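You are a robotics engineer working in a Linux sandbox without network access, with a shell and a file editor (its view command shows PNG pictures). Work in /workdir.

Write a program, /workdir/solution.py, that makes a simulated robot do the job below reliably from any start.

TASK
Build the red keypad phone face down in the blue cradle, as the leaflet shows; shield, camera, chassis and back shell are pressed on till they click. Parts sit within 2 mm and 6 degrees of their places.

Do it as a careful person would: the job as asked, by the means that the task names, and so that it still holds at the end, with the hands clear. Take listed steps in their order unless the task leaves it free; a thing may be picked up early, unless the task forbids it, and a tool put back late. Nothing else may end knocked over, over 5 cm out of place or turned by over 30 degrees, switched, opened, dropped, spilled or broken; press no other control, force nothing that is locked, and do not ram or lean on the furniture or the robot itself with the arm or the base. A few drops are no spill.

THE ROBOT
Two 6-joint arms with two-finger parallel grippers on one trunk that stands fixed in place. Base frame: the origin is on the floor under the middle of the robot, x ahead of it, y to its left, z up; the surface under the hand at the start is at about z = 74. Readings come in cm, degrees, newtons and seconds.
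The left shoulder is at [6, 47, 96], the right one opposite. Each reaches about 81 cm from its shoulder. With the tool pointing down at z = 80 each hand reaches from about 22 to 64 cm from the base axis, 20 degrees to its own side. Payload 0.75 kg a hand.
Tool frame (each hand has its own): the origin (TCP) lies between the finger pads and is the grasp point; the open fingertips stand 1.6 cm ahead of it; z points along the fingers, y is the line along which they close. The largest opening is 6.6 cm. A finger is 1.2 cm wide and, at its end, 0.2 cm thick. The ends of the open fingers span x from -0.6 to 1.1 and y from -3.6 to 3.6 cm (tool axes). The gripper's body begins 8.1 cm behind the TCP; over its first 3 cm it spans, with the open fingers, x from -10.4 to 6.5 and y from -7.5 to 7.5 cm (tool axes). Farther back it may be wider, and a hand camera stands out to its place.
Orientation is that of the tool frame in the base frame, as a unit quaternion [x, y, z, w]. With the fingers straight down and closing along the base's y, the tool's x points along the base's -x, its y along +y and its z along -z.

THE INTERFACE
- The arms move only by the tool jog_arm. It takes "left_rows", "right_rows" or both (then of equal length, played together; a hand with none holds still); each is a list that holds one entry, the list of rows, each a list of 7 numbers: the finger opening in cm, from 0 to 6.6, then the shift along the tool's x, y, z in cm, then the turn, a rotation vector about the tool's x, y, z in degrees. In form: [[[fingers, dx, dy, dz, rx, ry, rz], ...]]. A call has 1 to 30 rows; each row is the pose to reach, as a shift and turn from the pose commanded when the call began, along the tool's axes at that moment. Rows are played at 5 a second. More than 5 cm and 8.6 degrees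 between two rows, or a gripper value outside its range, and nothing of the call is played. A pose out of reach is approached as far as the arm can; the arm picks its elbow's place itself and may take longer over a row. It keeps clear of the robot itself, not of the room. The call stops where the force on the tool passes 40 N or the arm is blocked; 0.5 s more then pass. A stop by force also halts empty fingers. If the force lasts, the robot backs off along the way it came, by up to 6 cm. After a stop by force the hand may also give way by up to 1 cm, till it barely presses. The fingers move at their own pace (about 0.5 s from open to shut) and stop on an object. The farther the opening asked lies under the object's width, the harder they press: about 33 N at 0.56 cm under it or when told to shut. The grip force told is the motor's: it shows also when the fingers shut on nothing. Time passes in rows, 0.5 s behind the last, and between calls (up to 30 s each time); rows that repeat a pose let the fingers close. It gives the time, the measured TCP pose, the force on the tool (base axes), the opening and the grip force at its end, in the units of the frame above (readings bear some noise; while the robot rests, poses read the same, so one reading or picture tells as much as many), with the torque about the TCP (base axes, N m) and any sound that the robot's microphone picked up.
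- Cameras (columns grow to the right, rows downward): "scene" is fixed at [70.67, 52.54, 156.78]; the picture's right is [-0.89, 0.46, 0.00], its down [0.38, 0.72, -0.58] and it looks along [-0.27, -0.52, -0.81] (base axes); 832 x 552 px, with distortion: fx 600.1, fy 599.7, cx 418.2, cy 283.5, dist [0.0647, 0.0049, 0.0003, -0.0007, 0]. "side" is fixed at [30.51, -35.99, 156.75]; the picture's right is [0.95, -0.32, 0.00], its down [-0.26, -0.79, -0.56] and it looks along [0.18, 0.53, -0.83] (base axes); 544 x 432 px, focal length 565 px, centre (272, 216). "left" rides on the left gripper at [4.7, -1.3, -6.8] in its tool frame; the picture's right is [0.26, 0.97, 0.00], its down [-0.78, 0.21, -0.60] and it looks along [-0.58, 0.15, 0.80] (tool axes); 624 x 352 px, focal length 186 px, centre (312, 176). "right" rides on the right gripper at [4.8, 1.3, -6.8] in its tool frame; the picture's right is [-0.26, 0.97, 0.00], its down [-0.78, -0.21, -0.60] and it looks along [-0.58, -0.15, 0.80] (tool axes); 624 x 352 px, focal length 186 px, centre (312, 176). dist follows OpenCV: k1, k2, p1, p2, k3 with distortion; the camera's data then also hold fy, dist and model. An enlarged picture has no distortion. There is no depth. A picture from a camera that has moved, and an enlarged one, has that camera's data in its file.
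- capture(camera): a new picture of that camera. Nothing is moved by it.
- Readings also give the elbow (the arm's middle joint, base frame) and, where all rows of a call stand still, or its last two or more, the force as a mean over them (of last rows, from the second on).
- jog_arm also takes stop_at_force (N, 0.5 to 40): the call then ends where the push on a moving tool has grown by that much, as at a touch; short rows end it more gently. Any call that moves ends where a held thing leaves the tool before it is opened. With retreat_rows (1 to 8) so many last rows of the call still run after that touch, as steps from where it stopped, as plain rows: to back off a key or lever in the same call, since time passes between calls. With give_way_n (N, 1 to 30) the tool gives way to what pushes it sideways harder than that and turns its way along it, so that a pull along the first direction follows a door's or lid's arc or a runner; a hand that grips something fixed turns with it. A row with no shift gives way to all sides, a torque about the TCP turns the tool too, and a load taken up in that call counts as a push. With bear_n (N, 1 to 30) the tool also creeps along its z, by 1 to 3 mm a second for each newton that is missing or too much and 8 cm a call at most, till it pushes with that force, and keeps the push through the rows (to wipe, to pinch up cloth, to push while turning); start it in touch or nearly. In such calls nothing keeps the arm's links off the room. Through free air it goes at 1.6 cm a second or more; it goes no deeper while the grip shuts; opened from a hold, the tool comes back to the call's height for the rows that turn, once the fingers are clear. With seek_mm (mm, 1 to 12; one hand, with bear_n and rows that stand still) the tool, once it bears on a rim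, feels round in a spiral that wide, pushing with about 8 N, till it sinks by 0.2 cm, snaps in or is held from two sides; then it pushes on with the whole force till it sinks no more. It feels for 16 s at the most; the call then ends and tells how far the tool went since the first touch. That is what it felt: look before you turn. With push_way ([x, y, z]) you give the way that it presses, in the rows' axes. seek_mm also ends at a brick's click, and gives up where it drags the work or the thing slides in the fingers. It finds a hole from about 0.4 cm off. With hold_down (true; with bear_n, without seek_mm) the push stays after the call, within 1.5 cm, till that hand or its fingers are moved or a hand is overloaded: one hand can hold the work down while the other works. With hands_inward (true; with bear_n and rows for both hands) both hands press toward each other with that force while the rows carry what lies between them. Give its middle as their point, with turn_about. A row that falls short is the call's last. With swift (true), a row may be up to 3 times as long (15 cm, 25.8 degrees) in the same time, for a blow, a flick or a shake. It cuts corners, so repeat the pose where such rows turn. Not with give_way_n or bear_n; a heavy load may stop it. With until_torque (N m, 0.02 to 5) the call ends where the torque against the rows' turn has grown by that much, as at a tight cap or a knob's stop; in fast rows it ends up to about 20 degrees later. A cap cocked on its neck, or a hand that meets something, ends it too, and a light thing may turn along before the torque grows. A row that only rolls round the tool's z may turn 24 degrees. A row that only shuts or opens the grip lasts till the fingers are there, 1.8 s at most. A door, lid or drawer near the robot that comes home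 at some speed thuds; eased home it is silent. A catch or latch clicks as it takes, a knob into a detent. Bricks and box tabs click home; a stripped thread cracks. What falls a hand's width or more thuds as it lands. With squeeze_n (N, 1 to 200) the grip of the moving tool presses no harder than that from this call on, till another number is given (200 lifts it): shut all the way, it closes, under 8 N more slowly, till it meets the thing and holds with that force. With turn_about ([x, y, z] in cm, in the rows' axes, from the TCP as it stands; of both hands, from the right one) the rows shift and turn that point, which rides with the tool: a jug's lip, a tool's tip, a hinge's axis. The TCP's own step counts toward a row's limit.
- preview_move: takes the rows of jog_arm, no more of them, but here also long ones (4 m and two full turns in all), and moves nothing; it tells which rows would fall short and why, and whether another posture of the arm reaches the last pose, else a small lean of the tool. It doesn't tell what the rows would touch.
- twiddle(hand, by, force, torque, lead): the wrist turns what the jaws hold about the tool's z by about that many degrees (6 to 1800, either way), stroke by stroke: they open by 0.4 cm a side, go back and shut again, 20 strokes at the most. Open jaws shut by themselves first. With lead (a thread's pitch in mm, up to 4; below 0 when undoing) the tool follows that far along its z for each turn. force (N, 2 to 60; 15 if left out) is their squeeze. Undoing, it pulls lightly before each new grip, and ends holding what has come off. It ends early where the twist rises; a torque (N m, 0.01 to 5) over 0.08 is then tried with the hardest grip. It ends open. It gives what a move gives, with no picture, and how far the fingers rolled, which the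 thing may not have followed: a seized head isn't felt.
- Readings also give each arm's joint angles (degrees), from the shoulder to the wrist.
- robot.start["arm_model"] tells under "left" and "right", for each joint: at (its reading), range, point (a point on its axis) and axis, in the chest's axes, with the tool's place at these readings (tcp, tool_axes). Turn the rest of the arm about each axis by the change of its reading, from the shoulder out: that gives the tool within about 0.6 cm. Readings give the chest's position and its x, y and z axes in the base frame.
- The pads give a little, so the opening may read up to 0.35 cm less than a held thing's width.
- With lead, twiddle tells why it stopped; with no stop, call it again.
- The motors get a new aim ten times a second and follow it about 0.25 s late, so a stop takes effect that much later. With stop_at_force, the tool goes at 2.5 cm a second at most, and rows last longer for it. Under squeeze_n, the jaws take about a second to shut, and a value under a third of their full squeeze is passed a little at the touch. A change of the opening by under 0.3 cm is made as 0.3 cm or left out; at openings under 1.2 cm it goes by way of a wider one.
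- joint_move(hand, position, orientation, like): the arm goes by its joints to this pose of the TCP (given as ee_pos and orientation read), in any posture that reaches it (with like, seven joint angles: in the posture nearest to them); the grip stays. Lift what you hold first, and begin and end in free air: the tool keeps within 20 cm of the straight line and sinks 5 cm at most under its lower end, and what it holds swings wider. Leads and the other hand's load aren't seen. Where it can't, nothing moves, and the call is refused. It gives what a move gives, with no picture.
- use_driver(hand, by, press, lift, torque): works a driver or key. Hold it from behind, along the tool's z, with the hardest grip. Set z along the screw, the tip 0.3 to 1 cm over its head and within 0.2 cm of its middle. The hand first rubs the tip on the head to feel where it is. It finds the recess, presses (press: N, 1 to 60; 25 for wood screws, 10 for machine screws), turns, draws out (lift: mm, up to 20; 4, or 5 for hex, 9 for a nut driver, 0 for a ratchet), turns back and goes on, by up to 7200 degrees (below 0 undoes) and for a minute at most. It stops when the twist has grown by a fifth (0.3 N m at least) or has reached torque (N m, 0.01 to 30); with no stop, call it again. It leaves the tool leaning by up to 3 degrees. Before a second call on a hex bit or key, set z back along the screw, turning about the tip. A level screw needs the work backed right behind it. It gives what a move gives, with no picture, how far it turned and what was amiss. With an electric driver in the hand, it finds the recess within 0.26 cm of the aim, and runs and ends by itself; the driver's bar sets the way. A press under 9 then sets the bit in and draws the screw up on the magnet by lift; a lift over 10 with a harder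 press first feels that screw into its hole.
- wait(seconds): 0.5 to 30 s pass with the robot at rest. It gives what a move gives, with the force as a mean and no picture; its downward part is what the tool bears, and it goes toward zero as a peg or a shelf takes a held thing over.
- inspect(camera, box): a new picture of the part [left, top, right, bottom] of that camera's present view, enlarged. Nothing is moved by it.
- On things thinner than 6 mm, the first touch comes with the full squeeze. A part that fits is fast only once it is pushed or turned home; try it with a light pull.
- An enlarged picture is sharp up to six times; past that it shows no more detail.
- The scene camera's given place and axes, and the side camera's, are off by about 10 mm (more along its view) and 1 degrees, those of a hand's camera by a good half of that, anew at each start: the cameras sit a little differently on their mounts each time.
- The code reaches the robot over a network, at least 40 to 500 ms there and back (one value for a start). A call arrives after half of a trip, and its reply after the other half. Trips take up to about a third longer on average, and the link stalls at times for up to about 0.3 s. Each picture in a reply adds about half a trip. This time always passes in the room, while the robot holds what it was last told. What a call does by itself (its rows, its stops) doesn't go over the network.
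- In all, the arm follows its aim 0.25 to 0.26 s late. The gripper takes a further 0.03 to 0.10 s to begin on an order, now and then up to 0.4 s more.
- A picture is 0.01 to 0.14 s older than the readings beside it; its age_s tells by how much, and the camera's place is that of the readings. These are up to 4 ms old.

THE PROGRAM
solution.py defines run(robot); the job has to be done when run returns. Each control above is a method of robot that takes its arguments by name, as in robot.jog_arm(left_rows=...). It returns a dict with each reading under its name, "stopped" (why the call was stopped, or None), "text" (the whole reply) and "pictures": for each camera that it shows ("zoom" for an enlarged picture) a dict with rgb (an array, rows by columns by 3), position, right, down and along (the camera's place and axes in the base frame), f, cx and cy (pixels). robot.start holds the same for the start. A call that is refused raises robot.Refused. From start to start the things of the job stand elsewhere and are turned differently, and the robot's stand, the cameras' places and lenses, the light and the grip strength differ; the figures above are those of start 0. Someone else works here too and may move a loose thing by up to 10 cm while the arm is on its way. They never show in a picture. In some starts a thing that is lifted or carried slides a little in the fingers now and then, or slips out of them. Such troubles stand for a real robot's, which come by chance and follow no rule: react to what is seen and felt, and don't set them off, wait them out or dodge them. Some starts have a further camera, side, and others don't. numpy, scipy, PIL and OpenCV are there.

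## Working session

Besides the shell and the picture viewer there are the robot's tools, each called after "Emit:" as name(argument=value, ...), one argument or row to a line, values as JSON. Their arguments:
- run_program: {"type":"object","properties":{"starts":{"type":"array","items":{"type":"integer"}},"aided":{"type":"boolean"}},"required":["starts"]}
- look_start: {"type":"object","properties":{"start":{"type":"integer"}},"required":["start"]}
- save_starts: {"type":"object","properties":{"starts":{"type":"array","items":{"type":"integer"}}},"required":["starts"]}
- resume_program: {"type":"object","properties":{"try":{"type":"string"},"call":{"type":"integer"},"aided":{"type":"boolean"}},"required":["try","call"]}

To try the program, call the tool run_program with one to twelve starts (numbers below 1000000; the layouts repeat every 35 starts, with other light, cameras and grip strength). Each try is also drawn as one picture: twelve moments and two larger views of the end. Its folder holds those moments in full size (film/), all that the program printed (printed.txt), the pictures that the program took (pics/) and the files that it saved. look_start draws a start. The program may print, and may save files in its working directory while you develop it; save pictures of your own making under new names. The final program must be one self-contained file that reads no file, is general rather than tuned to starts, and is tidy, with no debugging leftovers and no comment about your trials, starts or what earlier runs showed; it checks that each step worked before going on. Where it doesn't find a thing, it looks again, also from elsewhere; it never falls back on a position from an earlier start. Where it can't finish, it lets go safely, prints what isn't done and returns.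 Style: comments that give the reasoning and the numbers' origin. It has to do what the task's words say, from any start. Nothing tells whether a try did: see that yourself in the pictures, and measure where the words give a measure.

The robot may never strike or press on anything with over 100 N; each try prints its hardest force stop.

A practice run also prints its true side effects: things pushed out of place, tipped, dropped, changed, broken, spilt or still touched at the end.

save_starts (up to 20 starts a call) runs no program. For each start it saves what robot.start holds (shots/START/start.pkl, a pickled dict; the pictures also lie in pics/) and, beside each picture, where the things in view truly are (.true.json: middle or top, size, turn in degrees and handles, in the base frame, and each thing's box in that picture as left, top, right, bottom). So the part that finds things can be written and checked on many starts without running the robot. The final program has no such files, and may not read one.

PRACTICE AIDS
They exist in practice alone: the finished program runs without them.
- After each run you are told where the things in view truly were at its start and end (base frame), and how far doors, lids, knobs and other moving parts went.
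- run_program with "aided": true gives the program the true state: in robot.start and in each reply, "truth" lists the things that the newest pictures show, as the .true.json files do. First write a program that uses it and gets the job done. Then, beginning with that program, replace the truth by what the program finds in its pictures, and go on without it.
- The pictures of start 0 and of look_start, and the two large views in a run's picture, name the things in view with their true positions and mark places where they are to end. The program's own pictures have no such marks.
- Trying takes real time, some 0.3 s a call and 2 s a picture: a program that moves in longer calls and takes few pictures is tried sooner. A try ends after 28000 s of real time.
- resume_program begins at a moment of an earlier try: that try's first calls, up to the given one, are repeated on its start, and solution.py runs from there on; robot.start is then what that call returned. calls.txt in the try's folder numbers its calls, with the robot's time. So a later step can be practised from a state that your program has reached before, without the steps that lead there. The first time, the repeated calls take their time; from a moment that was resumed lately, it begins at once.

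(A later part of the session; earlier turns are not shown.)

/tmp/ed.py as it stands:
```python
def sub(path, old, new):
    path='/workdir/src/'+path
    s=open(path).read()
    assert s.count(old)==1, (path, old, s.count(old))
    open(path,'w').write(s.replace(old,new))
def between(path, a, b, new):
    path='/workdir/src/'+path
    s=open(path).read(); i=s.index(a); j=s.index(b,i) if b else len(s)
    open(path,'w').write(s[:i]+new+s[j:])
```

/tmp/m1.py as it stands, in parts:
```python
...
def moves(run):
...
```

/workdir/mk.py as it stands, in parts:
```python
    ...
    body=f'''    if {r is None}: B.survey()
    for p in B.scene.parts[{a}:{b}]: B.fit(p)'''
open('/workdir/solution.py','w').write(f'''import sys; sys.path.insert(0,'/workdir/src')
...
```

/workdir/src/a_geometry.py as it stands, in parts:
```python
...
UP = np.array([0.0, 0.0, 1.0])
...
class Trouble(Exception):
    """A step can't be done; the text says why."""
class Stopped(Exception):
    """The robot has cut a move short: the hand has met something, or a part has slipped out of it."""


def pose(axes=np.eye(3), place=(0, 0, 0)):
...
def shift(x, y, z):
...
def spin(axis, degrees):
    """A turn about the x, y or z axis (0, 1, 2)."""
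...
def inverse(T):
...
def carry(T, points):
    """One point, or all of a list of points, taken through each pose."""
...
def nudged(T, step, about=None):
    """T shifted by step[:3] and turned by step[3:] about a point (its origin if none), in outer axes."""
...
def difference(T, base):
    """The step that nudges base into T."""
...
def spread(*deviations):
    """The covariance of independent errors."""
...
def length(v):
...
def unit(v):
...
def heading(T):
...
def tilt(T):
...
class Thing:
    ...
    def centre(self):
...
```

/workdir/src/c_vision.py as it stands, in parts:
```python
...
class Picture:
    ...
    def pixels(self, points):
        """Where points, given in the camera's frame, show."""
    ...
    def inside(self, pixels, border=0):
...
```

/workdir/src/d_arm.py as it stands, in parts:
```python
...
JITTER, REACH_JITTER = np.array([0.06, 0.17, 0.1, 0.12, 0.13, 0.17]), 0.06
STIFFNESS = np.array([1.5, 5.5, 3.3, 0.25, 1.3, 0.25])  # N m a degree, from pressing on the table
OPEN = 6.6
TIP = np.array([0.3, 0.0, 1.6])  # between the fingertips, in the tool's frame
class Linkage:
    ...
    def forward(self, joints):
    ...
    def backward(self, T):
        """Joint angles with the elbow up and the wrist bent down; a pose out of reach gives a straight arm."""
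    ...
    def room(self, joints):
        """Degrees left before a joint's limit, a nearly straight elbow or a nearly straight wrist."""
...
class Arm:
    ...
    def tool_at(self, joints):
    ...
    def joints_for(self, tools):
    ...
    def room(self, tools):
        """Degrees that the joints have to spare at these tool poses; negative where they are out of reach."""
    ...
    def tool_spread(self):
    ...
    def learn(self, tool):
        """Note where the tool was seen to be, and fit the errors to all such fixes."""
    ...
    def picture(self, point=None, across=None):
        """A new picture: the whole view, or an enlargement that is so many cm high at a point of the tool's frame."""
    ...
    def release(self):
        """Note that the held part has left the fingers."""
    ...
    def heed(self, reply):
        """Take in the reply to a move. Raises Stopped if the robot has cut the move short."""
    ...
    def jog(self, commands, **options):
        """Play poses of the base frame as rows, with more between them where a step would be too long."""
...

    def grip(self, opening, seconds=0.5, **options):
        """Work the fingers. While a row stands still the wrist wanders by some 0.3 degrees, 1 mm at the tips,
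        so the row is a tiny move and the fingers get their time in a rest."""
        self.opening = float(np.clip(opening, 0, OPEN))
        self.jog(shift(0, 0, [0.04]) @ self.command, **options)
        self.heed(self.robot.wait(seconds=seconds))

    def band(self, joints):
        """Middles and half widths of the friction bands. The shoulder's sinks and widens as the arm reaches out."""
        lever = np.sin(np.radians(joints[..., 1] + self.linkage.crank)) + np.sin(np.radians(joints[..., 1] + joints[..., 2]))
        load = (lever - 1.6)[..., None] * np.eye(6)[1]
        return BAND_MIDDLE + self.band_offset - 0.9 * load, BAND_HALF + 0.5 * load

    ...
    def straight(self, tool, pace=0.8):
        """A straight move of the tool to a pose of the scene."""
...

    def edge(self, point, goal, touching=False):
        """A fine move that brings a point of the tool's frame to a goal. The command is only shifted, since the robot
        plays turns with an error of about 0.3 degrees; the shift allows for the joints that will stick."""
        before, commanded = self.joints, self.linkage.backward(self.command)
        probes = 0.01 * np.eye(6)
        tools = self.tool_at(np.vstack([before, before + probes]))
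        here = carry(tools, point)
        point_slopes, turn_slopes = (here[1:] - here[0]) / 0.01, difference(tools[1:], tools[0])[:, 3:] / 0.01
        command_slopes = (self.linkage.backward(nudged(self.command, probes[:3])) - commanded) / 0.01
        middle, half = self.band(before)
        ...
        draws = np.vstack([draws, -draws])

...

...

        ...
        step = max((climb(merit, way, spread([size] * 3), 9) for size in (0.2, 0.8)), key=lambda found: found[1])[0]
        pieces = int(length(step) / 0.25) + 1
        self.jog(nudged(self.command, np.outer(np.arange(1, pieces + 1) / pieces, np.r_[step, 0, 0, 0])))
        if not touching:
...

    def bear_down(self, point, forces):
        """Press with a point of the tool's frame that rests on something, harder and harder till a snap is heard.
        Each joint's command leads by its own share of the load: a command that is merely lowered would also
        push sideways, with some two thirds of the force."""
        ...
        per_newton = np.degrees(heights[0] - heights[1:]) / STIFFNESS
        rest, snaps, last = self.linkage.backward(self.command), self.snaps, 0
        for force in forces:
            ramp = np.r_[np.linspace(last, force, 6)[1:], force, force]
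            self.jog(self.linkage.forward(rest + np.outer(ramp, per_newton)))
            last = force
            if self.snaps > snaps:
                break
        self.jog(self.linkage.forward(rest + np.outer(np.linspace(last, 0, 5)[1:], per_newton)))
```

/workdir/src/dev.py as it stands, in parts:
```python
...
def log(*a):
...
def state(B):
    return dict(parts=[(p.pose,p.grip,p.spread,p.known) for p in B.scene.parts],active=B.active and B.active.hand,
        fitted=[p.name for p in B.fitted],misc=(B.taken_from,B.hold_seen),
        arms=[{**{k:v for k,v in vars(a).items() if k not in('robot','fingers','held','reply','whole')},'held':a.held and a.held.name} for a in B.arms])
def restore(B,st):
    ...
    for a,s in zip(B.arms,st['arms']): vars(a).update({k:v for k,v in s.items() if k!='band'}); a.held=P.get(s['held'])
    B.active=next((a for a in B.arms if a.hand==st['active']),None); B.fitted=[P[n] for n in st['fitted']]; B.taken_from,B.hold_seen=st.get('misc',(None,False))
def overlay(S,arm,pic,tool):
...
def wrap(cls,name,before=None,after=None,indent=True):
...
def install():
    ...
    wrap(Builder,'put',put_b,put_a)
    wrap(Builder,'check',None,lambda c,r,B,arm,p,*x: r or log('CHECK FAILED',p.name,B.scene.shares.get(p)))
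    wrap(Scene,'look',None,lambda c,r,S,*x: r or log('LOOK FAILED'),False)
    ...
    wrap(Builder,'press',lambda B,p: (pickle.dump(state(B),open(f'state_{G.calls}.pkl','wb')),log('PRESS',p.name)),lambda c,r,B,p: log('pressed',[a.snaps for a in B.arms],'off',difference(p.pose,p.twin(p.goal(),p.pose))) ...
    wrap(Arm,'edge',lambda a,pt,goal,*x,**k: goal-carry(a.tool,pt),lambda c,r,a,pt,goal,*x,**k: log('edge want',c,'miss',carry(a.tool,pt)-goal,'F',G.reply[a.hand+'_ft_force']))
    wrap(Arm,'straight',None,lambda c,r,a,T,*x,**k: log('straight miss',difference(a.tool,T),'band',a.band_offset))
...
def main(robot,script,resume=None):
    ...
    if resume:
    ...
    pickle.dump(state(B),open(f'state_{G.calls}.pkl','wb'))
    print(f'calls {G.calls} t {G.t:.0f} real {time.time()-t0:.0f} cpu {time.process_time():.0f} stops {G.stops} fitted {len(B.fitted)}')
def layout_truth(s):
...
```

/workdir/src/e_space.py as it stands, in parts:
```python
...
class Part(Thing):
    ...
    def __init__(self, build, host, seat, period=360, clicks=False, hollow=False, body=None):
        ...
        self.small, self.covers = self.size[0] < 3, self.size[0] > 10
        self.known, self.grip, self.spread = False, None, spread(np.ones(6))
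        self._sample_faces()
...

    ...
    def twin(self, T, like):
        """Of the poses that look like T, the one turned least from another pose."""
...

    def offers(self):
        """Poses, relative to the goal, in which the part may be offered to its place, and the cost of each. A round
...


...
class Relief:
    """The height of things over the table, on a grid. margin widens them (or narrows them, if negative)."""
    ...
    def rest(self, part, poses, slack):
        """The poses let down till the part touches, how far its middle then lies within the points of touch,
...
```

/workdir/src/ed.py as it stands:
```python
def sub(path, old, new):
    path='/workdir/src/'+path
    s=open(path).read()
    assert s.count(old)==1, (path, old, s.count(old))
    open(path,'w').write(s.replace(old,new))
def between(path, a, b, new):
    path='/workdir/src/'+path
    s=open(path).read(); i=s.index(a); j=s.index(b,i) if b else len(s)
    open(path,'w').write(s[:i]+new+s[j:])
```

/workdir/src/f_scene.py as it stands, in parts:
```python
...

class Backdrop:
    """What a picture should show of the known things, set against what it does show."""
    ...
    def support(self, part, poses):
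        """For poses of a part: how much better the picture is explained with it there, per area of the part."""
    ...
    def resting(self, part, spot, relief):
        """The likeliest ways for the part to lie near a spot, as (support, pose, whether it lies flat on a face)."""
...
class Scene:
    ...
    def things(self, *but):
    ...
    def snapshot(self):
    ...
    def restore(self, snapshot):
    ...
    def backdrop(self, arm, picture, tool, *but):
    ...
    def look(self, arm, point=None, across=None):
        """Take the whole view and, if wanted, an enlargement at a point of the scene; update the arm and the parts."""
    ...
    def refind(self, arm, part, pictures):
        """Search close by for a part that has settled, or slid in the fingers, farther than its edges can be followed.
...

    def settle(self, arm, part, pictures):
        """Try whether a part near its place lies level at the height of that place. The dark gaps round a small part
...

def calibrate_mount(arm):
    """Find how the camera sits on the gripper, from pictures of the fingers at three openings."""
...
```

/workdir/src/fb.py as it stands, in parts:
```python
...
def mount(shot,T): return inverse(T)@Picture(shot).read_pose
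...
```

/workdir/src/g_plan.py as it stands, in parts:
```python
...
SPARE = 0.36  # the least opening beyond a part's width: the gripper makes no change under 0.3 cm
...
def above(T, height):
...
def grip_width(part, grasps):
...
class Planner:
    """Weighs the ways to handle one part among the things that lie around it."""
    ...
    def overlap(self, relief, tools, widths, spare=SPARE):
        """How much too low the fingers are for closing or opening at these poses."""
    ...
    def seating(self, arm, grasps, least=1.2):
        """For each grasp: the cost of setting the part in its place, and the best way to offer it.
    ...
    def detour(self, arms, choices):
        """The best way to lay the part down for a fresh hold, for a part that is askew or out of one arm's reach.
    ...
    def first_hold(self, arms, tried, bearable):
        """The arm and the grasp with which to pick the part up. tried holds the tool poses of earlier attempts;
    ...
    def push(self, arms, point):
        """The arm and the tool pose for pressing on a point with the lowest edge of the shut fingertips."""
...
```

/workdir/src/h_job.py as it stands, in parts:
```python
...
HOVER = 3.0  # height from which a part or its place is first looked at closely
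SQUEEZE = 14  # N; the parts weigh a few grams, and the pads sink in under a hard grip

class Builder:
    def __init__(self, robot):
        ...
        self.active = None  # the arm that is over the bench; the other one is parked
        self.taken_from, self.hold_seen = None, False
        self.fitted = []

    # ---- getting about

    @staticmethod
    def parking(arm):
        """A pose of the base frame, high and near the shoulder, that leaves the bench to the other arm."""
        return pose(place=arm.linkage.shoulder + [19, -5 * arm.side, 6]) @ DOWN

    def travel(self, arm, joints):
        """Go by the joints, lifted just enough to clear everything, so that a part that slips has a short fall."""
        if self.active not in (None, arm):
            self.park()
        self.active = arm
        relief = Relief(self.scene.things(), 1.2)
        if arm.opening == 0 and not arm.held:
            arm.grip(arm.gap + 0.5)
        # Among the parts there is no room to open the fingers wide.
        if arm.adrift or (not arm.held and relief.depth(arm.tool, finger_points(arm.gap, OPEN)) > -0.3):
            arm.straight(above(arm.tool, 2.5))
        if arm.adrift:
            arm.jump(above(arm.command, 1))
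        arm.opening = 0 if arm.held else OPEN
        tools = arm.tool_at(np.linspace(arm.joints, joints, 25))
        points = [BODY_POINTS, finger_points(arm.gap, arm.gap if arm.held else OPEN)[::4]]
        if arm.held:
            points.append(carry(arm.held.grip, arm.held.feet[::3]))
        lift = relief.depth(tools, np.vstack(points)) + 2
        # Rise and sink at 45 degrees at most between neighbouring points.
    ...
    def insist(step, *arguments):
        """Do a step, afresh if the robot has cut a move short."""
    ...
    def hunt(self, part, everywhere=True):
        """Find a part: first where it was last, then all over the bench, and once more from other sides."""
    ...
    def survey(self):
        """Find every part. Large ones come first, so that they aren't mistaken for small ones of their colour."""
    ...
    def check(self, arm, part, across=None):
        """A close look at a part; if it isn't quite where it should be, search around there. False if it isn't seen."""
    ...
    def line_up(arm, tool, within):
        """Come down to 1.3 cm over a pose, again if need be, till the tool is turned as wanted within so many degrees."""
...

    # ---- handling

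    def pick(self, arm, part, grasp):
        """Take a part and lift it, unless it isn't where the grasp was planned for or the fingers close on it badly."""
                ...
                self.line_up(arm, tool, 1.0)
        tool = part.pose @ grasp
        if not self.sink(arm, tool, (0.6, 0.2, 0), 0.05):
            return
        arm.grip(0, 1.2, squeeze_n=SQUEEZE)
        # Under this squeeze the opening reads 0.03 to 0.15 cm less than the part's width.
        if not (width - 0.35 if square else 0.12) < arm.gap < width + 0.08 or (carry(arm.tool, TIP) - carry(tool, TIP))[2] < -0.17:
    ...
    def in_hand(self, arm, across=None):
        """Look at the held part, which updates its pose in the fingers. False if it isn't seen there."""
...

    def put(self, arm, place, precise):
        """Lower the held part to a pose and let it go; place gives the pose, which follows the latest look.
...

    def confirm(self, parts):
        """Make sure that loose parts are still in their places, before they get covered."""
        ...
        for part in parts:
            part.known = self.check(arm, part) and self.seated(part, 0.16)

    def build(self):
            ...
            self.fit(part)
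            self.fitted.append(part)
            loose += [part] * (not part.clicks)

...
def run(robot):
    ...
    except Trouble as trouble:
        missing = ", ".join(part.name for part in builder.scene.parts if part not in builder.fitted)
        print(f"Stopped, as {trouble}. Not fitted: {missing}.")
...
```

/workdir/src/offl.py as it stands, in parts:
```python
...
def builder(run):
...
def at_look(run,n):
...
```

```bash
cd /workdir && cp -r src src_bak4 && ./py - <<'EOF'
from ed import *
# ---- arm
sub('d_arm.py','STIFFNESS = np.array([1.5, 5.5, 3.3, 0.25, 1.3, 0.25])','STIFFNESS = np.array([1.5, 5.0, 6.5, 0.5, 2.5, 0.25])')
between('d_arm.py','    def grip(self','    def band(self','''    def grip(self, opening, seconds=0.5, **options):
        """Work the fingers, with a fine move that keeps their tips in place, and give them their time in a rest."""
        self.opening = float(np.clip(opening, 0, OPEN))
        self.edge(carry(self.tool, TIP), True, **options)
        self.heed(self.robot.wait(seconds=seconds))

''')
sub('d_arm.py','''    def edge(self, point, goal, touching=False):
        """A fine move that brings a point of the tool's frame to a goal. The command is only shifted, since the robot
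        plays turns with an error of about 0.3 degrees; the shift allows for the joints that will stick."""''','''    def edge(self, goal, touching=False, **options):
        """A fine move that brings the fingertips to a point. The command is only shifted, since the robot plays turns
        with an error of about 0.3 degrees; the shift allows for the joints that will stick."""''')
sub('d_arm.py','here = carry(tools, point)','here = carry(tools, TIP)')
sub('d_arm.py','''        pieces = int(length(step) / 0.25) + 1
        self.jog(nudged(self.command, np.outer(np.arange(1, pieces + 1) / pieces, np.r_[step, 0, 0, 0])))''','''        # A row that stands still makes the wrist wander, by 1 mm at the tips.
        step, pieces = unit(step) * max(length(step), 0.04), int(length(step) / 0.25) + 1
        self.jog(nudged(self.command, np.outer(np.arange(1, pieces + 1) / pieces, np.r_[step, 0, 0, 0])), **options)''')
sub('d_arm.py','''        rest, snaps, last = self.linkage.backward(self.command), self.snaps, 0
        for force in forces:
            ramp = np.r_[np.linspace(last, force, 6)[1:], force, force]
            self.jog(self.linkage.forward(rest + np.outer(ramp, per_newton)))
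            last = force
            if self.snaps > snaps:
                break''','''        rest, spot, snaps, last = self.linkage.backward(self.command), carry(self.tool, point), self.snaps, 0
        for force in forces:
            ramp = np.r_[np.linspace(last, force, 6)[1:], force, force]
            self.jog(self.linkage.forward(rest + np.outer(ramp, per_newton)))
            last = force
            if self.snaps > snaps or length((carry(self.tool, point) - spot)[:2]) > 0.45:
                break''')
sub('d_arm.py','harder and harder till a snap is heard.\n','harder and harder till a snap is heard\n        or the point slides off. ')
sub('d_arm.py','''or the point slides off.         Each joint's command leads by its own share of the load: a command that is merely lowered would also
        push sideways, with some two thirds of the force."""''','''or the point slides off. Each joint's command leads by its own share of the load: a command that is merely
        lowered would also push sideways, with some two thirds of the force."""''')
sub('a_geometry.py','"""The robot has cut a move short: the hand has met something, or a part has slipped out of it."""','"""A step has been cut short: the hand has met something, or a part has slipped in it."""')
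# ---- parts
sub('e_space.py','self.known, self.grip, self.spread = False, None, spread(np.ones(6))','self.known, self.fitted, self.grip, self.spread = False, False, None, spread(np.ones(6))')
# ---- scene
between('f_scene.py','    def settle(self','def calibrate_mount','''    def settle(self, arm, part, pictures, level, floating=False):
        """Try whether a part lies as level and as high as another pose. The dark gaps and shadows round a small part
        can make it seem larger, and so nearer and askew; the plain reading stands unless the pictures speak against it."""
        before, share = self.snapshot(), self.shares.get(part, 0)
        eye, seen = carry(inverse(level) @ arm.tool, arm.mount[:3, 3]), inverse(level) @ part.pose
        top = carry(seen, part.high * UP)
        top = eye + (top - eye) * (part.high[2] - eye[2]) / (top[2] - eye[2])
        part.pose, part.spread = level @ shift(top[0], top[1], 0) @ spin(2, heading(seen)), self.LYING
        self.fit(arm, pictures, arm.tool, arm.tool_spread())
        if self.shares.get(part, 0) < (0.5 if floating else max(share - 0.08, 0.45)):
            self.restore(before)

    def orient(self, arm, part, pictures, like):
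        """Once a part's outline is placed, its small marks tell its ends and its faces apart. If they don't, or if
        it has been fitted, it is taken to be turned as in another pose, or else upright."""
        turns = spin(2, np.arange(0, 360, 90 if np.ptp(part.size[:2]) < 0.25 * part.size[0] else 180))
        turns = np.vstack([turns, spin(0, 180) @ turns]) if part.small else turns
        ways = part.pose @ pose(place=part.middle) @ turns @ pose(place=-part.middle)
        merits = self.backdrop(arm, pictures[-1], arm.tool, part).support(part, ways)
        alike = np.sum(ways[:, :3, :3] * like[:3, :3], (1, 2))
        best = np.argmax(merits + (0.3 if part.fitted else 0.025) * alike + 0.03 * ways[:, 2, 2])
        part.pose = part.twin(ways[best], like)
        if best:
            part.spread = part.spread + self.LYING
            self.fit(arm, pictures, arm.tool, arm.tool_spread())

    def review(self, arm, part, pictures, like=None):
        """Weigh the readings of a lying part that its edges alone leave open."""
        self.orient(arm, part, pictures, part.pose if like is None else like)
        if length(part.pose[:3, 3] - part.goal()[:3, 3]) < 0.6 and tilt(part.pose) < 30:
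            self.settle(arm, part, pictures, part.goal())
        elif part.small and tilt(part.pose) < 20:
            level = pose(place=part.pose[:3, 3]) @ spin(2, heading(part.pose))
            (rests, level), (_, margin), _ = Relief(self.things(part), -0.05).rest(part, np.array([part.pose, level]), 0.03)
            if margin > 0 and (tilt(part.pose) > 1 or abs((part.pose - level)[2, 3]) > 0.03):
                self.settle(arm, part, pictures, level, (part.pose - rests)[2, 3] > 0.1)

    def guesses(self, backdrop, part, spot, relief):
        """The poses worth a close check for a part near a spot, as (pose, whether it lies flat), best first."""
        found = backdrop.resting(part, spot, relief)[:1]
        if found[0][0] > 0.3 and not part.small:
            # The spot may have been anywhere on a large part.
            found += backdrop.resting(part, carry(found[0][1], part.middle), relief)[:1]
        if in_cradle(spot):
            # The relief knows no holes and no sloping rims, and the crowded phone lends a part much less support.
            own = np.array([part.pose, part.twin(part.goal(), part.pose)])
            found += zip(backdrop.support(part, own), own, (False, True))
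        found = [entry for entry in found if entry[0] > (0.12 if in_cradle(entry[1][:3, 3]) else 0.8)]
        return [entry[1:] for entry in sorted(found, key=lambda entry: -entry[0])[:1 + 2 * in_cradle(spot)]]

    def find(self, arm, part, whole):
        """Search a whole view for a part that is not where it was thought to be, and check each candidate closely."""
        before, part.known, tool = part.pose, False, arm.tool_at(whole.joints)
        relief, spots = Relief(self.things(), -0.05), list(self.backdrop(arm, whole, tool).spots(part)[:3])
        if in_cradle(part.centre()) and whole.inside(whole.pixels(carry(inverse(tool @ arm.mount), part.centre())), 40):
            spots.insert(0, part.centre())
        for spot in spots:
            pictures = [whole, arm.picture(carry(inverse(arm.tool), spot), 2 + 1.3 * part.size[0])]
            for guess, flat in self.guesses(self.backdrop(arm, pictures[1], arm.tool), part, spot, relief):
                state, part.pose, part.known = self.snapshot(), guess, True
                for _ in range(2):
                    part.spread = self.LYING if flat else self.LOOSE
                    self.fit(arm, pictures, arm.tool, arm.tool_spread())
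                if self.shares.get(part, 0) < 0.6 and not flat:
                    self.refind(arm, part, pictures)
                self.review(arm, part, pictures, before)
                if self.shares.get(part, 0) > 0.5:
                    return True
                self.restore(state)
                part.pose, part.known = before, False
        return False


''')
sub('f_scene.py','''class Backdrop:''','''def in_cradle(point):
    return bool(abs(point[0]) < 7.5 and abs(point[1]) < 3.5)


class Backdrop:''')
sub('f_scene.py','state, part.pose, part.known = self.snapshot(), guess, True','state = self.snapshot()\n                part.pose, part.known = guess, True')
sub('f_scene.py','''                self.restore(state)
                part.pose, part.known = before, False''','''                self.restore(state)
                part.known = False''')
# ---- job
sub('h_job.py','''        self.taken_from, self.hold_seen = None, False
        self.fitted = []
''','''        self.taken_from, self.hold_seen, self.empty_grips = None, False, 0
''')
between('h_job.py','    @staticmethod\n    def sink','    # ---- handling','''    @staticmethod
    def sink(arm, tool, heights, within):
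        """Go down over a pose by fine moves. At the last height, go on till the fingertips are within so many cm.
        False if they stay much farther off."""
        goals = carry(tool, TIP) + np.outer([*heights, *heights[-1:] * 9], UP)
        for number, goal in enumerate(goals):
            miss = (carry(arm.tool, TIP) - goal) / (within * np.array([1, 1, 1.5 + 0.3 * heights[-1] / within]))
            if number >= len(heights) and length(miss) < 1 + 0.12 * (number - len(heights)):
                return True
            arm.edge(goal)
        return length(carry(arm.tool, TIP) - goals[-1]) < 3 * within

    @staticmethod
    def land(arm, tool, within):
        """Go down the last bit to a pose at which the held part touches. False if it has caught on something."""
        for height in (0.1, -0.02, -0.02, -0.04):
            arm.edge(carry(tool, TIP) + height * UP, touching=True)
            miss = carry(arm.tool, TIP) - carry(tool, TIP)
            if miss[2] < 0.06 and length(miss[:2]) < within:
                return True
        # The lowest wall of a pocket is 1.3 mm high.
        return miss[2] < (0.12 if length(miss[:2]) > within else 0.18)

''')
sub('h_job.py','''        tool = part.pose @ grasp
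        if not self.sink(arm, tool, (0.6, 0.2, 0), 0.05):
            return
        arm.grip(0, 1.2, squeeze_n=SQUEEZE)
''','''        # Fingers that have shut on nothing were too high.
        tool = above(part.pose @ grasp, -0.04 * min(self.empty_grips, 3))
        if not self.sink(arm, tool, (0.6, 0.2, 0), 0.05):
            return
        arm.grip(0, 1.2, squeeze_n=SQUEEZE)
        self.empty_grips = self.empty_grips + 1 if arm.gap < 0.12 else 0
''')
between('h_job.py','    def put(self','    def confirm(self','''    def aim(self, arm, place, planned):
        """Look at the held part and at the pose that place() gives for it. Gives the tool pose that takes it there,
        raised till the fingers have room. Raises Stopped if the hold is no longer the planned one."""
        part, seen = arm.held, self.hold_seen
        lost = not self.in_hand(arm, 3 + 0.6 * part.size[1]) and seen
        slip = difference(part.grip, planned)
        if lost or length(slip[:3]) > 0.3 or length(slip[3:]) > 6:
            raise Stopped
        planner, tool = Planner(self.scene, part), place() @ inverse(part.grip)
        return above(tool, np.clip(planner.overlap(planner.tight, tool[None], [arm.gap])[0], 0, 0.3))

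    def lower(self, arm, place, precise):
        """Bring the held part down to a pose, afresh if it catches on something. False if it does so every time."""
        part, planned = arm.held, arm.held.grip
        clear = 0.55 if part.covers else 0.3  # the pins and the cradle's guides stand 0.4 high, the pockets' walls 0.2
        self.travel(arm, arm.joints_for(above(place() @ inverse(planned), HOVER)))
        self.line_up(arm, self.aim(arm, place, planned), 0.6 if precise and not part.small else 1.2)
        if precise:
            self.sink(arm, self.aim(arm, place, planned), (clear + 0.6, clear + 0.35), 0.1)
        for attempt in range(6 if precise else 1):
            if attempt:
                arm.straight(above(arm.tool, clear + 0.1), 0.5)
            # What is left of the tool's turn can't be mended now, so aim the part's middle rather than the fingertips.
            middle, turned = carry(self.aim(arm, place, planned) @ part.grip, part.middle), arm.tool[:3, :3]
            tool = pose(turned, middle - turned @ carry(part.grip, part.middle))
            self.sink(arm, tool, (clear + 0.15, clear), 0.035 if precise else 0.2)
            if self.land(arm, tool, 0.1 if precise else 0.5):
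                if part.small or part.covers or not precise:
                    return True
                # A flat part sinks too little into its place for the arm to tell, but it is large enough to be seen to fit.
                self.aim(arm, place, planned)
                if np.abs(part.offset()[:2]).max() < 0.055:
                    return True
        return False

    def put(self, arm, place, precise):
        """Lower the held part to a pose and let it go; place gives the pose, which follows the latest look."""
        part = arm.held
        if self.lower(arm, place, precise) and precise and part.clicks and part.size[0] < 1.5:
            # Fingertips would slide off so small a top, so the part is pressed home while it is held.
            arm.grip(0, squeeze_n=200)
            arm.bear_down(carry(part.grip, part.middle), PRESSES[:3])
        planner, width = Planner(self.scene, part), grip_width(part, inverse(part.grip))
        spare = next((s for s in (0.8, 0.55) if planner.overlap(planner.tight, arm.tool[None], [width], s) < -0.03), SPARE)
        arm.release()
        arm.grip(max(width + spare, arm.gap + SPARE + 0.1))
        if arm.gap < arm.opening - 0.15:
            # Fingers that have opened against walls would lift them.
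            arm.grip((width + arm.gap) / 2)
        arm.straight(above(arm.tool, 2.0), 0.5)
        arm.grip(min(width + 2.5, OPEN))
        # A part that neither is in its place nor shows plainly is sought afresh, from another side.
        part.spread = self.scene.LOOSE
        part.known = precise and self.check(arm, part) and (
            part.seated(0.22 if part.clicks else 0.11) or (self.scene.shares.get(part, 0) > 0.75 and not part.small))

    def deliver(self, arm, bearable):
        """Put the held part in its place (True) or, if this hold won't do for that, where it can be taken afresh."""
        part = arm.held
        planner, grasp = Planner(self.scene, part), inverse(part.grip)[None]
        (cost,), (offer,) = planner.seating(arm, grasp, 0.3)
        if self.hold_seen and cost < bearable:
            self.put(arm, lambda: part.goal() @ offer, True)
            return True
        spot = planner.detour(self.arms, [(arm, grasp, np.zeros(1))])[3]
        self.put(arm, lambda: self.taken_from if spot is None else spot, False)
        return False

    def press(self, part):
        """Press on the middle of a part with the shut fingertips till it clicks."""
        top = part.high * UP
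        point = carry(part.pose, top)
        arm, tool, edge = Planner(self.scene, part).push(self.arms, point)
        self.travel(arm, arm.joints_for(above(tool, HOVER)))
        if not self.check(arm, part) or not part.seated(0.3):
            return
        arm.opening = 0
        tool = pose(place=carry(part.pose, top) - point) @ tool
        self.line_up(arm, tool, 2)
        part.known = False
        if self.sink(arm, tool, (0.6, 0.25), 0.07):
            arm.edge(carry(tool, TIP), touching=True)
            arm.bear_down(edge, PRESSES)
        arm.straight(above(arm.tool, 3))
        arm.grip(OPEN)
        part.spread = self.scene.LOOSE
        self.check(arm, part)

    # ---- fitting

    def snaps(self):
        return sum(arm.snaps for arm in self.arms)

    def fit(self, part):
        """Bring one part into its place. Each round goes on from what is known of the part by then."""
        tried, puts, presses, snaps = [], 0, 0, self.snaps()
        for _ in range(70):
            # The more holds have failed, the more awkward a direct way to the place may be.
            bearable = 9 + 3 * len(tried)
            with suppress(Stopped):
                if self.active and self.active.held:
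                    puts += self.deliver(self.active, bearable)
                elif part.clicks and self.snaps() > snaps:
                    part.pose, part.known, part.spread = part.twin(part.goal(), part.pose), True, self.scene.LYING / 4
                    return
                elif not part.known:
                    self.hunt(part)
                elif not part.clicks and part.seated(part.leeway if part.fitted or puts > 2 else 0.11):
                    return
                elif part.clicks and part.seated(0.3) and presses < 2:
                    presses += 1
                    self.press(part)
                else:
                    arm, grasp = Planner(self.scene, part).first_hold(self.arms, tried, bearable)
                    tried, presses = tried + [part.pose @ grasp], 0
                    self.pick(arm, part, grasp)
        raise Trouble(f"the {part.name} does not go into its place")

''')
sub('h_job.py','self.check(arm, part) and self.seated(part, 0.16)','self.check(arm, part) and part.seated(part.leeway)')
sub('h_job.py','            self.fitted.append(part)\n','            part.fitted = True\n')
sub('h_job.py','if part not in builder.fitted','if not part.fitted')
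sub('h_job.py','SQUEEZE = 14 ','PRESSES = (12, 20, 27, 33)  # N, in turn; push fits take 6 to 30, and the robot stops at 40\nSQUEEZE = 14 ')
sub('e_space.py','''    def offers(self):''','''    def offset(self):
        return difference(self.pose, self.twin(self.goal(), self.pose))

    def seated(self, within):
        """Whether the part lies no farther from its place than this, sideways, and about as level and low as that allows.
        The pockets leave 0.5 mm all round, and a part that has caught on a wall lies at least twice as far to one side."""
        off, radius, rise = self.offset(), self.size[:2].max() / 2, 0.7 * (within - 0.1)
        aside = length(off[:2]) + 0.7 * radius * abs(np.radians(off[5])) - 0.02 * self.small
        return bool(aside < within and length(off[3:5]) < 0.7 + np.degrees(rise / radius) and abs(off[2]) < 0.1 + 1.5 * rise + 0.15 / radius)

    def offers(self):''')
sub('e_space.py','''        self.known, self.fitted''','''        self.leeway = 0.22 if self.covers else 0.16  # for seated(), which counts a turn as well: this keeps within 2 mm
        self.known, self.fitted''')
# ---- dev
sub('dev.py','fitted=[p.name for p in B.fitted],','fitted=[p.name for p in B.scene.parts if p.fitted],')
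sub('dev.py'," B.fitted=[P[n] for n in st['fitted']];"," [setattr(p,'fitted',p.name in st['fitted']) for p in B.scene.parts];")
sub('dev.py','fitted {len(B.fitted)}','fitted {sum(p.fitted for p in B.scene.parts)}')
sub('dev.py',"lambda a,pt,goal,*x,**k: goal-carry(a.tool,pt),lambda c,r,a,pt,goal,*x,**k: log('edge want',c,'miss',carry(a.tool,pt)-goal,","lambda a,goal,*x,**k: goal-carry(a.tool,TIP),lambda c,r,a,goal,*x,**k: log('edge want',c,'miss',carry(a.tool,TIP)-goal,")
sub('dev.py',"    wrap(Builder,'check',","""    a0=Builder.aim
    def aim(B,arm,place,planned):
        try: r=a0(B,arm,place,planned)
        except Stopped: log('put REPLAN',difference(arm.held.grip,planned),B.hold_seen); raise
        log('aim',difference(arm.held.pose,arm.held.twin(place(),arm.held.pose)),'raised',round((r@arm.held.grip)[2,3]-place()[2,3],2)); return r
    Builder.aim=aim
    wrap(Builder,'check',""")
EOF
sed -i 's/    for p in B.scene.parts\[{a}:{b}\]: B.fit(p)/    for p in B.scene.parts[{a}:{b}]: B.fit(p); p.fitted=True/' mk.py
grep -n "seated\|\.edge(" src/[a-h]_*.py | cut -c1-150; sed -n '/def bear_down/,$p' src/d_arm.py; cat src/y2.py
```

```text
src/d_arm.py:222:        self.edge(carry(self.tool, TIP), True, **options)
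src/e_space.py:19:        self.leeway = 0.22 if self.covers else 0.16  # for seated(), which counts a turn as well: this keeps within 2 mm
src/e_space.py:63:    def seated(self, within):
src/h_job.py:156:            arm.edge(goal)
src/h_job.py:163:            arm.edge(carry(tool, TIP) + height * UP, touching=True)
src/h_job.py:266:            part.seated(0.22 if part.clicks else 0.11) or (self.scene.shares.get(part, 0) > 0.75 and not part.small))
src/h_job.py:286:        if not self.check(arm, part) or not part.seated(0.3):
src/h_job.py:293:            arm.edge(carry(tool, TIP), touching=True)
src/h_job.py:319:                elif not part.clicks and part.seated(part.leeway if part.fitted or puts > 2 else 0.11):
src/h_job.py:321:                elif part.clicks and part.seated(0.3) and presses < 2:
src/h_job.py:334:            part.known = self.check(arm, part) and part.seated(part.leeway)
    def bear_down(self, point, forces):
        """Press with a point of the tool's frame that rests on something, harder and harder till a snap is heard
        or the point slides off. Each joint's command leads by its own share of the load: a command that is merely
        lowered would also push sideways, with some two thirds of the force."""
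        heights = carry(self.linkage.forward(self.joints + 0.01 * np.eye(7, 6, -1)), point)[:, 2]
        per_newton = np.degrees(heights[0] - heights[1:]) / STIFFNESS
        rest, spot, snaps, last = self.linkage.backward(self.command), carry(self.tool, point), self.snaps, 0
        for force in forces:
            ramp = np.r_[np.linspace(last, force, 6)[1:], force, force]
            self.jog(self.linkage.forward(rest + np.outer(ramp, per_newton)))
            last = force
            if self.snaps > snaps or length((carry(self.tool, point) - spot)[:2]) > 0.45:
                break
        self.jog(self.linkage.forward(rest + np.outer(np.linspace(last, 0, 5)[1:], per_newton)))
from m1 import *
import re
np.set_printoptions(precision=2,suppress=True,linewidth=200)
for run in sorted(os.listdir('/workdir/runs')):
    if not re.match(sys.argv[1],run): continue
    M=moves(run); B=builder(run); names={int(m.group(1)):m.group(2) for m in re.finditer(r'\[(\d+) \d+\] +(?:PRESS|PUT) (\w+)',open(f'/workdir/runs/{run}/log.txt',errors='ignore').read())}
    k=0
    while k<len(M):
        if M[k]['why']=='bear_down':
            j=k
            while j<len(M) and M[j]['why']=='bear_down': j+=1
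            S=M[k:j-1]; k=j
            if not S: continue
            name=names[max(c for c in names if c<S[0]['call'])]
            if name=='keypad': continue
            L=next(a for a in B.arms if a.hand==S[0]['hand']).linkage; T0=L.forward(S[0]['before']); p0=carry(T0,TIP); r=unit((p0-L.shoulder)*[1,1,0])
            print(run[4:],name[:4],f"el{S[0]['before'][2]:.0f} lean{np.degrees(np.arcsin(T0[:3,2]@r)):.0f}",' | '.join(f"r{(carry(L.forward(m['after']),TIP)-p0)@r:.2f} z{(carry(L.forward(m['after']),TIP)-p0)[2]:.2f} F{np.array(m['F'])@r:.0f},{m['F'][2]:.0f}" for m in S),(S[-1]['after']-S[0]['before'])[[1,2,4]])
        else: k+=1
```

```bash
cd /workdir && ./py - <<'EOF'
from ed import *
sub('h_job.py','PRESSES[:3]','PRESSES')
EOF
cat > mk.py <<'EOF'
# usage: mk.py  -> dev stub, whole job;  mk.py part,part,... [state.pkl]  -> dev stub that fits these parts only
import sys,os
if len(sys.argv)==1:
    body='''    try: B.build()
    except dev.Trouble as t: print('TROUBLE',t); dev.log('TROUBLE',t)
    B.insist(B.finish)'''; r=None
else:
    names=sys.argv[1].split(','); r=os.path.abspath(sys.argv[2]) if len(sys.argv)>2 else None
    body=f'''    if {r is None}: B.survey()
    for p in B.scene.parts:
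        if p.name in {names}: B.fit(p); p.fitted=True
    B.insist(B.finish)'''
open('/workdir/solution.py','w').write(f'''import sys; sys.path.insert(0,'/workdir/src')
import dev
def script(B):
{body}
def run(robot): dev.main(robot,script,{r!r})
''')
EOF
grep -a -n -E "resting|find |hunt" runs/032_start14/log.txt | sed -n '/hunt board/,$p' | tail -n +1 | awk -F'[][ ]' '$2>=411' | head -8 | cut -c1-200; ls runs/032_start14/look | awk '$0>="170"' | head -20 | tr '\n' ' '; sed -n '/===== buzzer/,/===== chassis/p' runs/032_start21/log.txt | grep -a -E "fit#|PICK|refind" | head -20 | cut -c1-170
```

```text
465:[418 525]  hunt board
467:[421 528]    resting board [-1.7   0.03  1.95] -0.01(1.55 -0.13 2.18 h177.4 t6.3) -0.26(0.99 -0.20 2.42 h0.0 t180.0) -0.28(0.55 0.08 2.42 h178.7 t180.0)
468:[421 528]   find board False (0.38 -0.05 2.23 h-0.8 t5.8)
470:[426 544]    resting board [-0.91 -0.15  1.91] -0.09(0.45 -0.03 2.03 h-2.1 t0.0) -0.41(0.43 -0.15 2.24 h-2.6 t2.1) -0.54(1.90 -0.10 1.99 h180.0 t0.0)
471:[426 544]   find board False (0.38 -0.05 2.23 h-0.8 t5.8)
473:[429 548]    resting board [-2.01  0.02  1.88] 0.26(0.56 -0.07 2.05 h-0.4 t0.0) 0.10(0.25 0.09 2.27 h0.5 t2.7) -0.13(1.83 -0.02 1.99 h-173.3 t0.0)
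474:[429 548]   find board False (0.38 -0.05 2.23 h-0.8 t5.8)
477:[432 555]    resting board [ 4.66 -0.49  1.78] -0.79(1.10 2.26 1.99 h-43.8 t0.0) -0.97(0.32 -1.22 1.99 h-173.5 t0.0) -1.07(0.48 -1.04 2.12 h-171.5 t7.9)
170.jpg 170.pkl 171.jpg 171.pkl 172.jpg 172.pkl 173r.pkl 174.jpg 174.pkl 175r.pkl 176.jpg 176.pkl 177r.pkl 178.jpg 178.pkl 179.jpg 179.pkl 180r.pkl 181.jpg 181.pkl [593 950]  PICK buzzer (-3.39 -6.94 0.43 h-0.1 t0.2) left lean8 camlowFalse room9.7 tip [-0.02  0.    0.22] z0.16 w1.20
[596 955]    fit#203 l agr0.73 inn [ 0.   -0.03  0.02  0.   -0.    0.01] buzze0.80
[599 959]    fit#204 l agr0.68 inn [-0.01  0.03 -0.03  0.04  0.05 -0.01] buzze0.78
[607 973]  PICK buzzer (-3.39 -6.98 0.43 h-0.3 t0.1) left lean8 camlowFalse room11.7 tip [ 0.02 -0.03  0.22] z0.15 w1.19
[614 992]    fit#205 l agr0.56 inn [-0.   -0.02 -0.01  0.01 -0.01 -0.05] buzze0.06
[614 992]     fit#206 l agr0.78 inn [-0.    0.   -0.    0.01  0.02 -0.01] buzze0.84
[614 992]    refind buzzer [ 0.21 -0.51  0.25  1.95  4.33  1.63]
[614 992]  PICK buzzer (-3.19 -7.48 0.68 h1.4 t4.9) left lean8 camlowTrue room9.2 tip [-0.04  0.04  0.24] z0.13 w1.20
[617 1001]    fit#207 l agr0.73 inn [-0.   -0.04  0.02 -0.06  0.2   0.06] buzze0.78
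[620 1005]    fit#208 l agr0.72 inn [ 0.01 -0.01  0.01  0.03  0.01 -0.  ] buzze0.75
[628 1020]  PICK buzzer (-3.26 -7.47 0.52 h0.8 t0.3) left lean8 camlowTrue room6.5 tip [-0.01  0.    0.23] z0.15 w1.20
[634 1029]    fit#209 l agr0.54 inn [-0.01 -0.04 -0.01 -0.01  0.02 -0.03] buzze0.10
[634 1029]    fit#210 l agr0.54 inn [-0.01 -0.04 -0.01 -0.01  0.04 -0.04] buzze0.10
[634 1029]     fit#211 l agr0.72 inn [-0.    0.   -0.   -0.   -0.02 -0.  ] buzze0.78
[634 1029]    refind buzzer [ 0.17 -0.24  0.09  0.46 -1.32 -3.14]
[634 1029]  PICK buzzer (-3.08 -7.71 0.61 h-2.3 t1.2) left lean8 camlowFalse room9.5 tip [-0.    0.    0.22] z0.16 w1.20
[638 1046]    fit#212 l agr0.75 inn [-0.01 -0.01  0.04  0.03  0.06  0.02] buzze0.80
[641 1050]    fit#213 l agr0.74 inn [ 0.04  0.01 -0.03 -0.01 -0.02  0.01] buzze0.79
[652 1068]  PICK buzzer (-2.97 -7.70 0.50 h-2.5 t0.5) left lean8 camlowTrue room7.8 tip [-0.04  0.06  0.23] z0.15 w1.19
[658 1080]    fit#214 l agr0.75 inn [-0.03 -0.03  0.04  0.06  0.11 -0.01] buzze0.77
```

```bash
cd /workdir && cat > /tmp/t1.py <<'EOF'
from offl import *
import time
np.set_printoptions(precision=2,suppress=True,linewidth=200)
fmt=dev.fmt
for n in (206,207,211,212):
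    B,arm,pics,d=at_look('032_start21',n); S=B.scene; p=part(B,'buzzer')
    tool=S.fit(arm,pics,d['tool'],d['doubt']); arm.learn(tool); a=fmt(p.pose),S.shares[p]; t=time.time()
    S.review(arm,p,pics); print(n,a,'->',fmt(p.pose),round(S.shares[p],2),round(time.time()-t,2))
for n,m in ((172,173),(174,175),(176,177)):
    B,arm,whole,d=at_look('032_start14',n); B,arm,close,d=at_look('032_start14',m); S=B.scene; p=part(B,'board')
    class A: pass
    arm.picture=lambda *x: close[0]; t=time.time()
    r=S.find(arm,p,whole[0]); print(n,r,fmt(p.pose),S.shares.get(p),round(time.time()-t,1))
EOF
./py /tmp/t1.py
```

```text
206 ('(-3.19 -7.48 0.68 h1.3 t4.9)', np.float64(0.8459203881514309)) -> (-3.22 -7.47 0.40 h0.5 t0.1) 0.78 0.23
207 ('(-3.24 -7.47 0.54 h1.1 t0.5)', np.float64(0.7759809779707938)) -> (-3.21 -7.49 0.40 h2.0 t0.0) 0.78 0.21
211 ('(-3.08 -7.71 0.61 h-2.5 t1.2)', np.float64(0.7826983299383883)) -> (-2.98 -7.69 0.40 h-1.8 t0.1) 0.79 0.22
212 ('(-2.99 -7.70 0.50 h-2.4 t0.5)', np.float64(0.7992713136018011)) -> (-3.00 -7.70 0.40 h-3.3 t0.1) 0.8 0.18
172 True (0.42 -0.02 2.05 h-0.7 t0.4) 0.7651370227784092 3.1
174 True (0.43 -0.11 2.05 h-0.5 t0.2) 0.6338809649360662 2.9
176 True (0.45 -0.11 2.04 h-1.5 t0.2) 0.7303751186448842 2.4
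```

```bash
cd /workdir && python3 mk.py housing,keypad,board,camera
```

```text
(no output)
```

Emit:
run_program(
  starts=[68,49],
)

```text
start 68: the program ran to its end; ended at 629 s after 496 calls; force stops 0; side effects: none; picture: runs/035_start68/film.png
truly, at the start (base frame, cm): front housing middle [58.0, 12.0, 75.6], turned -90.0 degrees; display module middle [45.5, 28.8, 75.3], turned -90.0 degrees; rubber keypad middle [45.5, 12.0, 75.4], turned -90.0 degrees; earpiece capsule middle [47.9, 21.5, 74.6], turned -100.0 degrees; blue microphone middle [44.7, -17.4, 74.6], turned -119.0 degrees; green main board middle [58.0, -8.0, 75.3], turned -90.0 degrees; brass buzzer motor middle [47.8, -5.9, 74.6], turned -80.0 degrees; round loudspeaker middle [51.5, 27.2, 74.7], turned -89.0 degrees; white torch lamp middle [44.7, 17.0, 74.7], turned -91.0 degrees; yellow battery middle [45.2, -22.0, 75.4], turned -90.0 degrees; processor shield middle [46.4, -11.4, 75.1], turned -82.0 degrees; camera module middle [56.5, -22.9, 74.9], turned -64.0 degrees; grey chassis middle [58.0, 21.0, 75.7], turned -90.0 degrees; red back shell middle [57.7, -17.1, 75.5], turned -92.0 degrees; teal back cover middle [48.8, 55.5, 76.3], turned -90.0 degrees; smartphone frame middle [48.8, 55.5, 76.0], turned -90.0 degrees
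truly, at the end (base frame, cm): front housing middle [51.5, 2.0, 75.9], turned -90.0 degrees; display module middle [45.5, 28.8, 75.3], turned -90.0 degrees; rubber keypad middle [48.5, 2.0, 75.7], turned -90.0 degrees; earpiece capsule middle [47.9, 21.5, 74.6], turned -100.0 degrees; blue microphone middle [44.7, -17.4, 74.6], turned -119.0 degrees; green main board middle [51.4, 2.1, 76.3], turned -91.0 degrees; brass buzzer motor middle [47.8, -5.9, 74.6], turned -80.0 degrees; round loudspeaker middle [51.5, 27.2, 74.7], turned -89.0 degrees; white torch lamp middle [44.7, 17.0, 74.7], turned -91.0 degrees; yellow battery middle [45.2, -22.0, 75.4], turned -90.0 degrees; processor shield middle [46.4, -11.4, 75.1], turned -82.0 degrees; camera module middle [56.2, 2.0, 76.6], turned -93.0 degrees; grey chassis middle [58.0, 21.0, 75.7], turned -90.0 degrees; red back shell middle [57.7, -17.1, 75.5], turned -92.0 degrees; stage clip middle [45.3, -41.5, 75.8], turned -90.0 degrees; stage clip middle [45.3, -36.0, 75.8], turned -90.0 degrees
survey: ok
calls 496 t 629 real 860 cpu 76 stops [292] fitted 4

start 49: the program ran to its end; ended at 536 s after 452 calls; force stops 0; side effects: none; picture: runs/035_start49/film.png
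truly, at the start (base frame, cm): front housing middle [53.0, 12.0, 75.6], turned -90.0 degrees; display module middle [40.5, 28.8, 75.3], turned -90.0 degrees; rubber keypad middle [40.5, 12.0, 75.4], turned -90.0 degrees; earpiece capsule middle [44.2, 16.8, 74.6], turned -93.0 degrees; blue microphone middle [39.6, -17.5, 74.6], turned -80.0 degrees; green main board middle [53.0, -8.0, 75.3], turned -90.0 degrees; brass buzzer motor middle [43.4, -10.0, 74.6], turned -88.0 degrees; round loudspeaker middle [43.5, 22.9, 74.7], turned -94.0 degrees; white torch lamp middle [40.6, 17.2, 75.0], turned -105.0 degrees; yellow battery middle [40.5, -22.2, 75.4], turned -90.0 degrees; processor shield middle [39.5, -11.3, 75.0], turned -89.0 degrees; camera module middle [44.4, -18.0, 74.9], turned -68.0 degrees; grey chassis middle [53.0, 21.0, 75.7], turned -90.0 degrees; red back shell middle [53.0, -17.0, 75.5], turned -90.0 degrees
truly, at the end (base frame, cm): front housing middle [46.5, 2.0, 75.9], turned -90.0 degrees; display module middle [40.5, 28.8, 75.3], turned -90.0 degrees; rubber keypad middle [43.5, 2.1, 75.8], turned -89.0 degrees; earpiece capsule middle [44.2, 16.8, 74.6], turned -93.0 degrees; blue microphone middle [39.6, -17.5, 74.6], turned -80.0 degrees; green main board middle [46.4, 2.4, 76.4], turned -95.0 degrees; brass buzzer motor middle [43.4, -10.0, 74.6], turned -88.0 degrees; round loudspeaker middle [43.5, 22.9, 74.7], turned -94.0 degrees; white torch lamp middle [40.6, 17.2, 75.0], turned -105.0 degrees; yellow battery middle [40.5, -22.2, 75.4], turned -90.0 degrees; processor shield middle [39.5, -11.3, 75.0], turned -89.0 degrees; camera module middle [51.2, 2.0, 76.6], turned -87.0 degrees; grey chassis middle [53.0, 21.0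, 75.7], turned -90.0 degrees; red back shell middle [53.0, -17.0, 75.5], turned -90.0 degrees; stage clip middle [40.3, -41.5, 75.8], turned -90.0 degrees; stage clip middle [40.3, -36.0, 75.8], turned -90.0 degrees
survey: ok
calls 452 t 536 real 786 cpu 91 stops [] fitted 4
```

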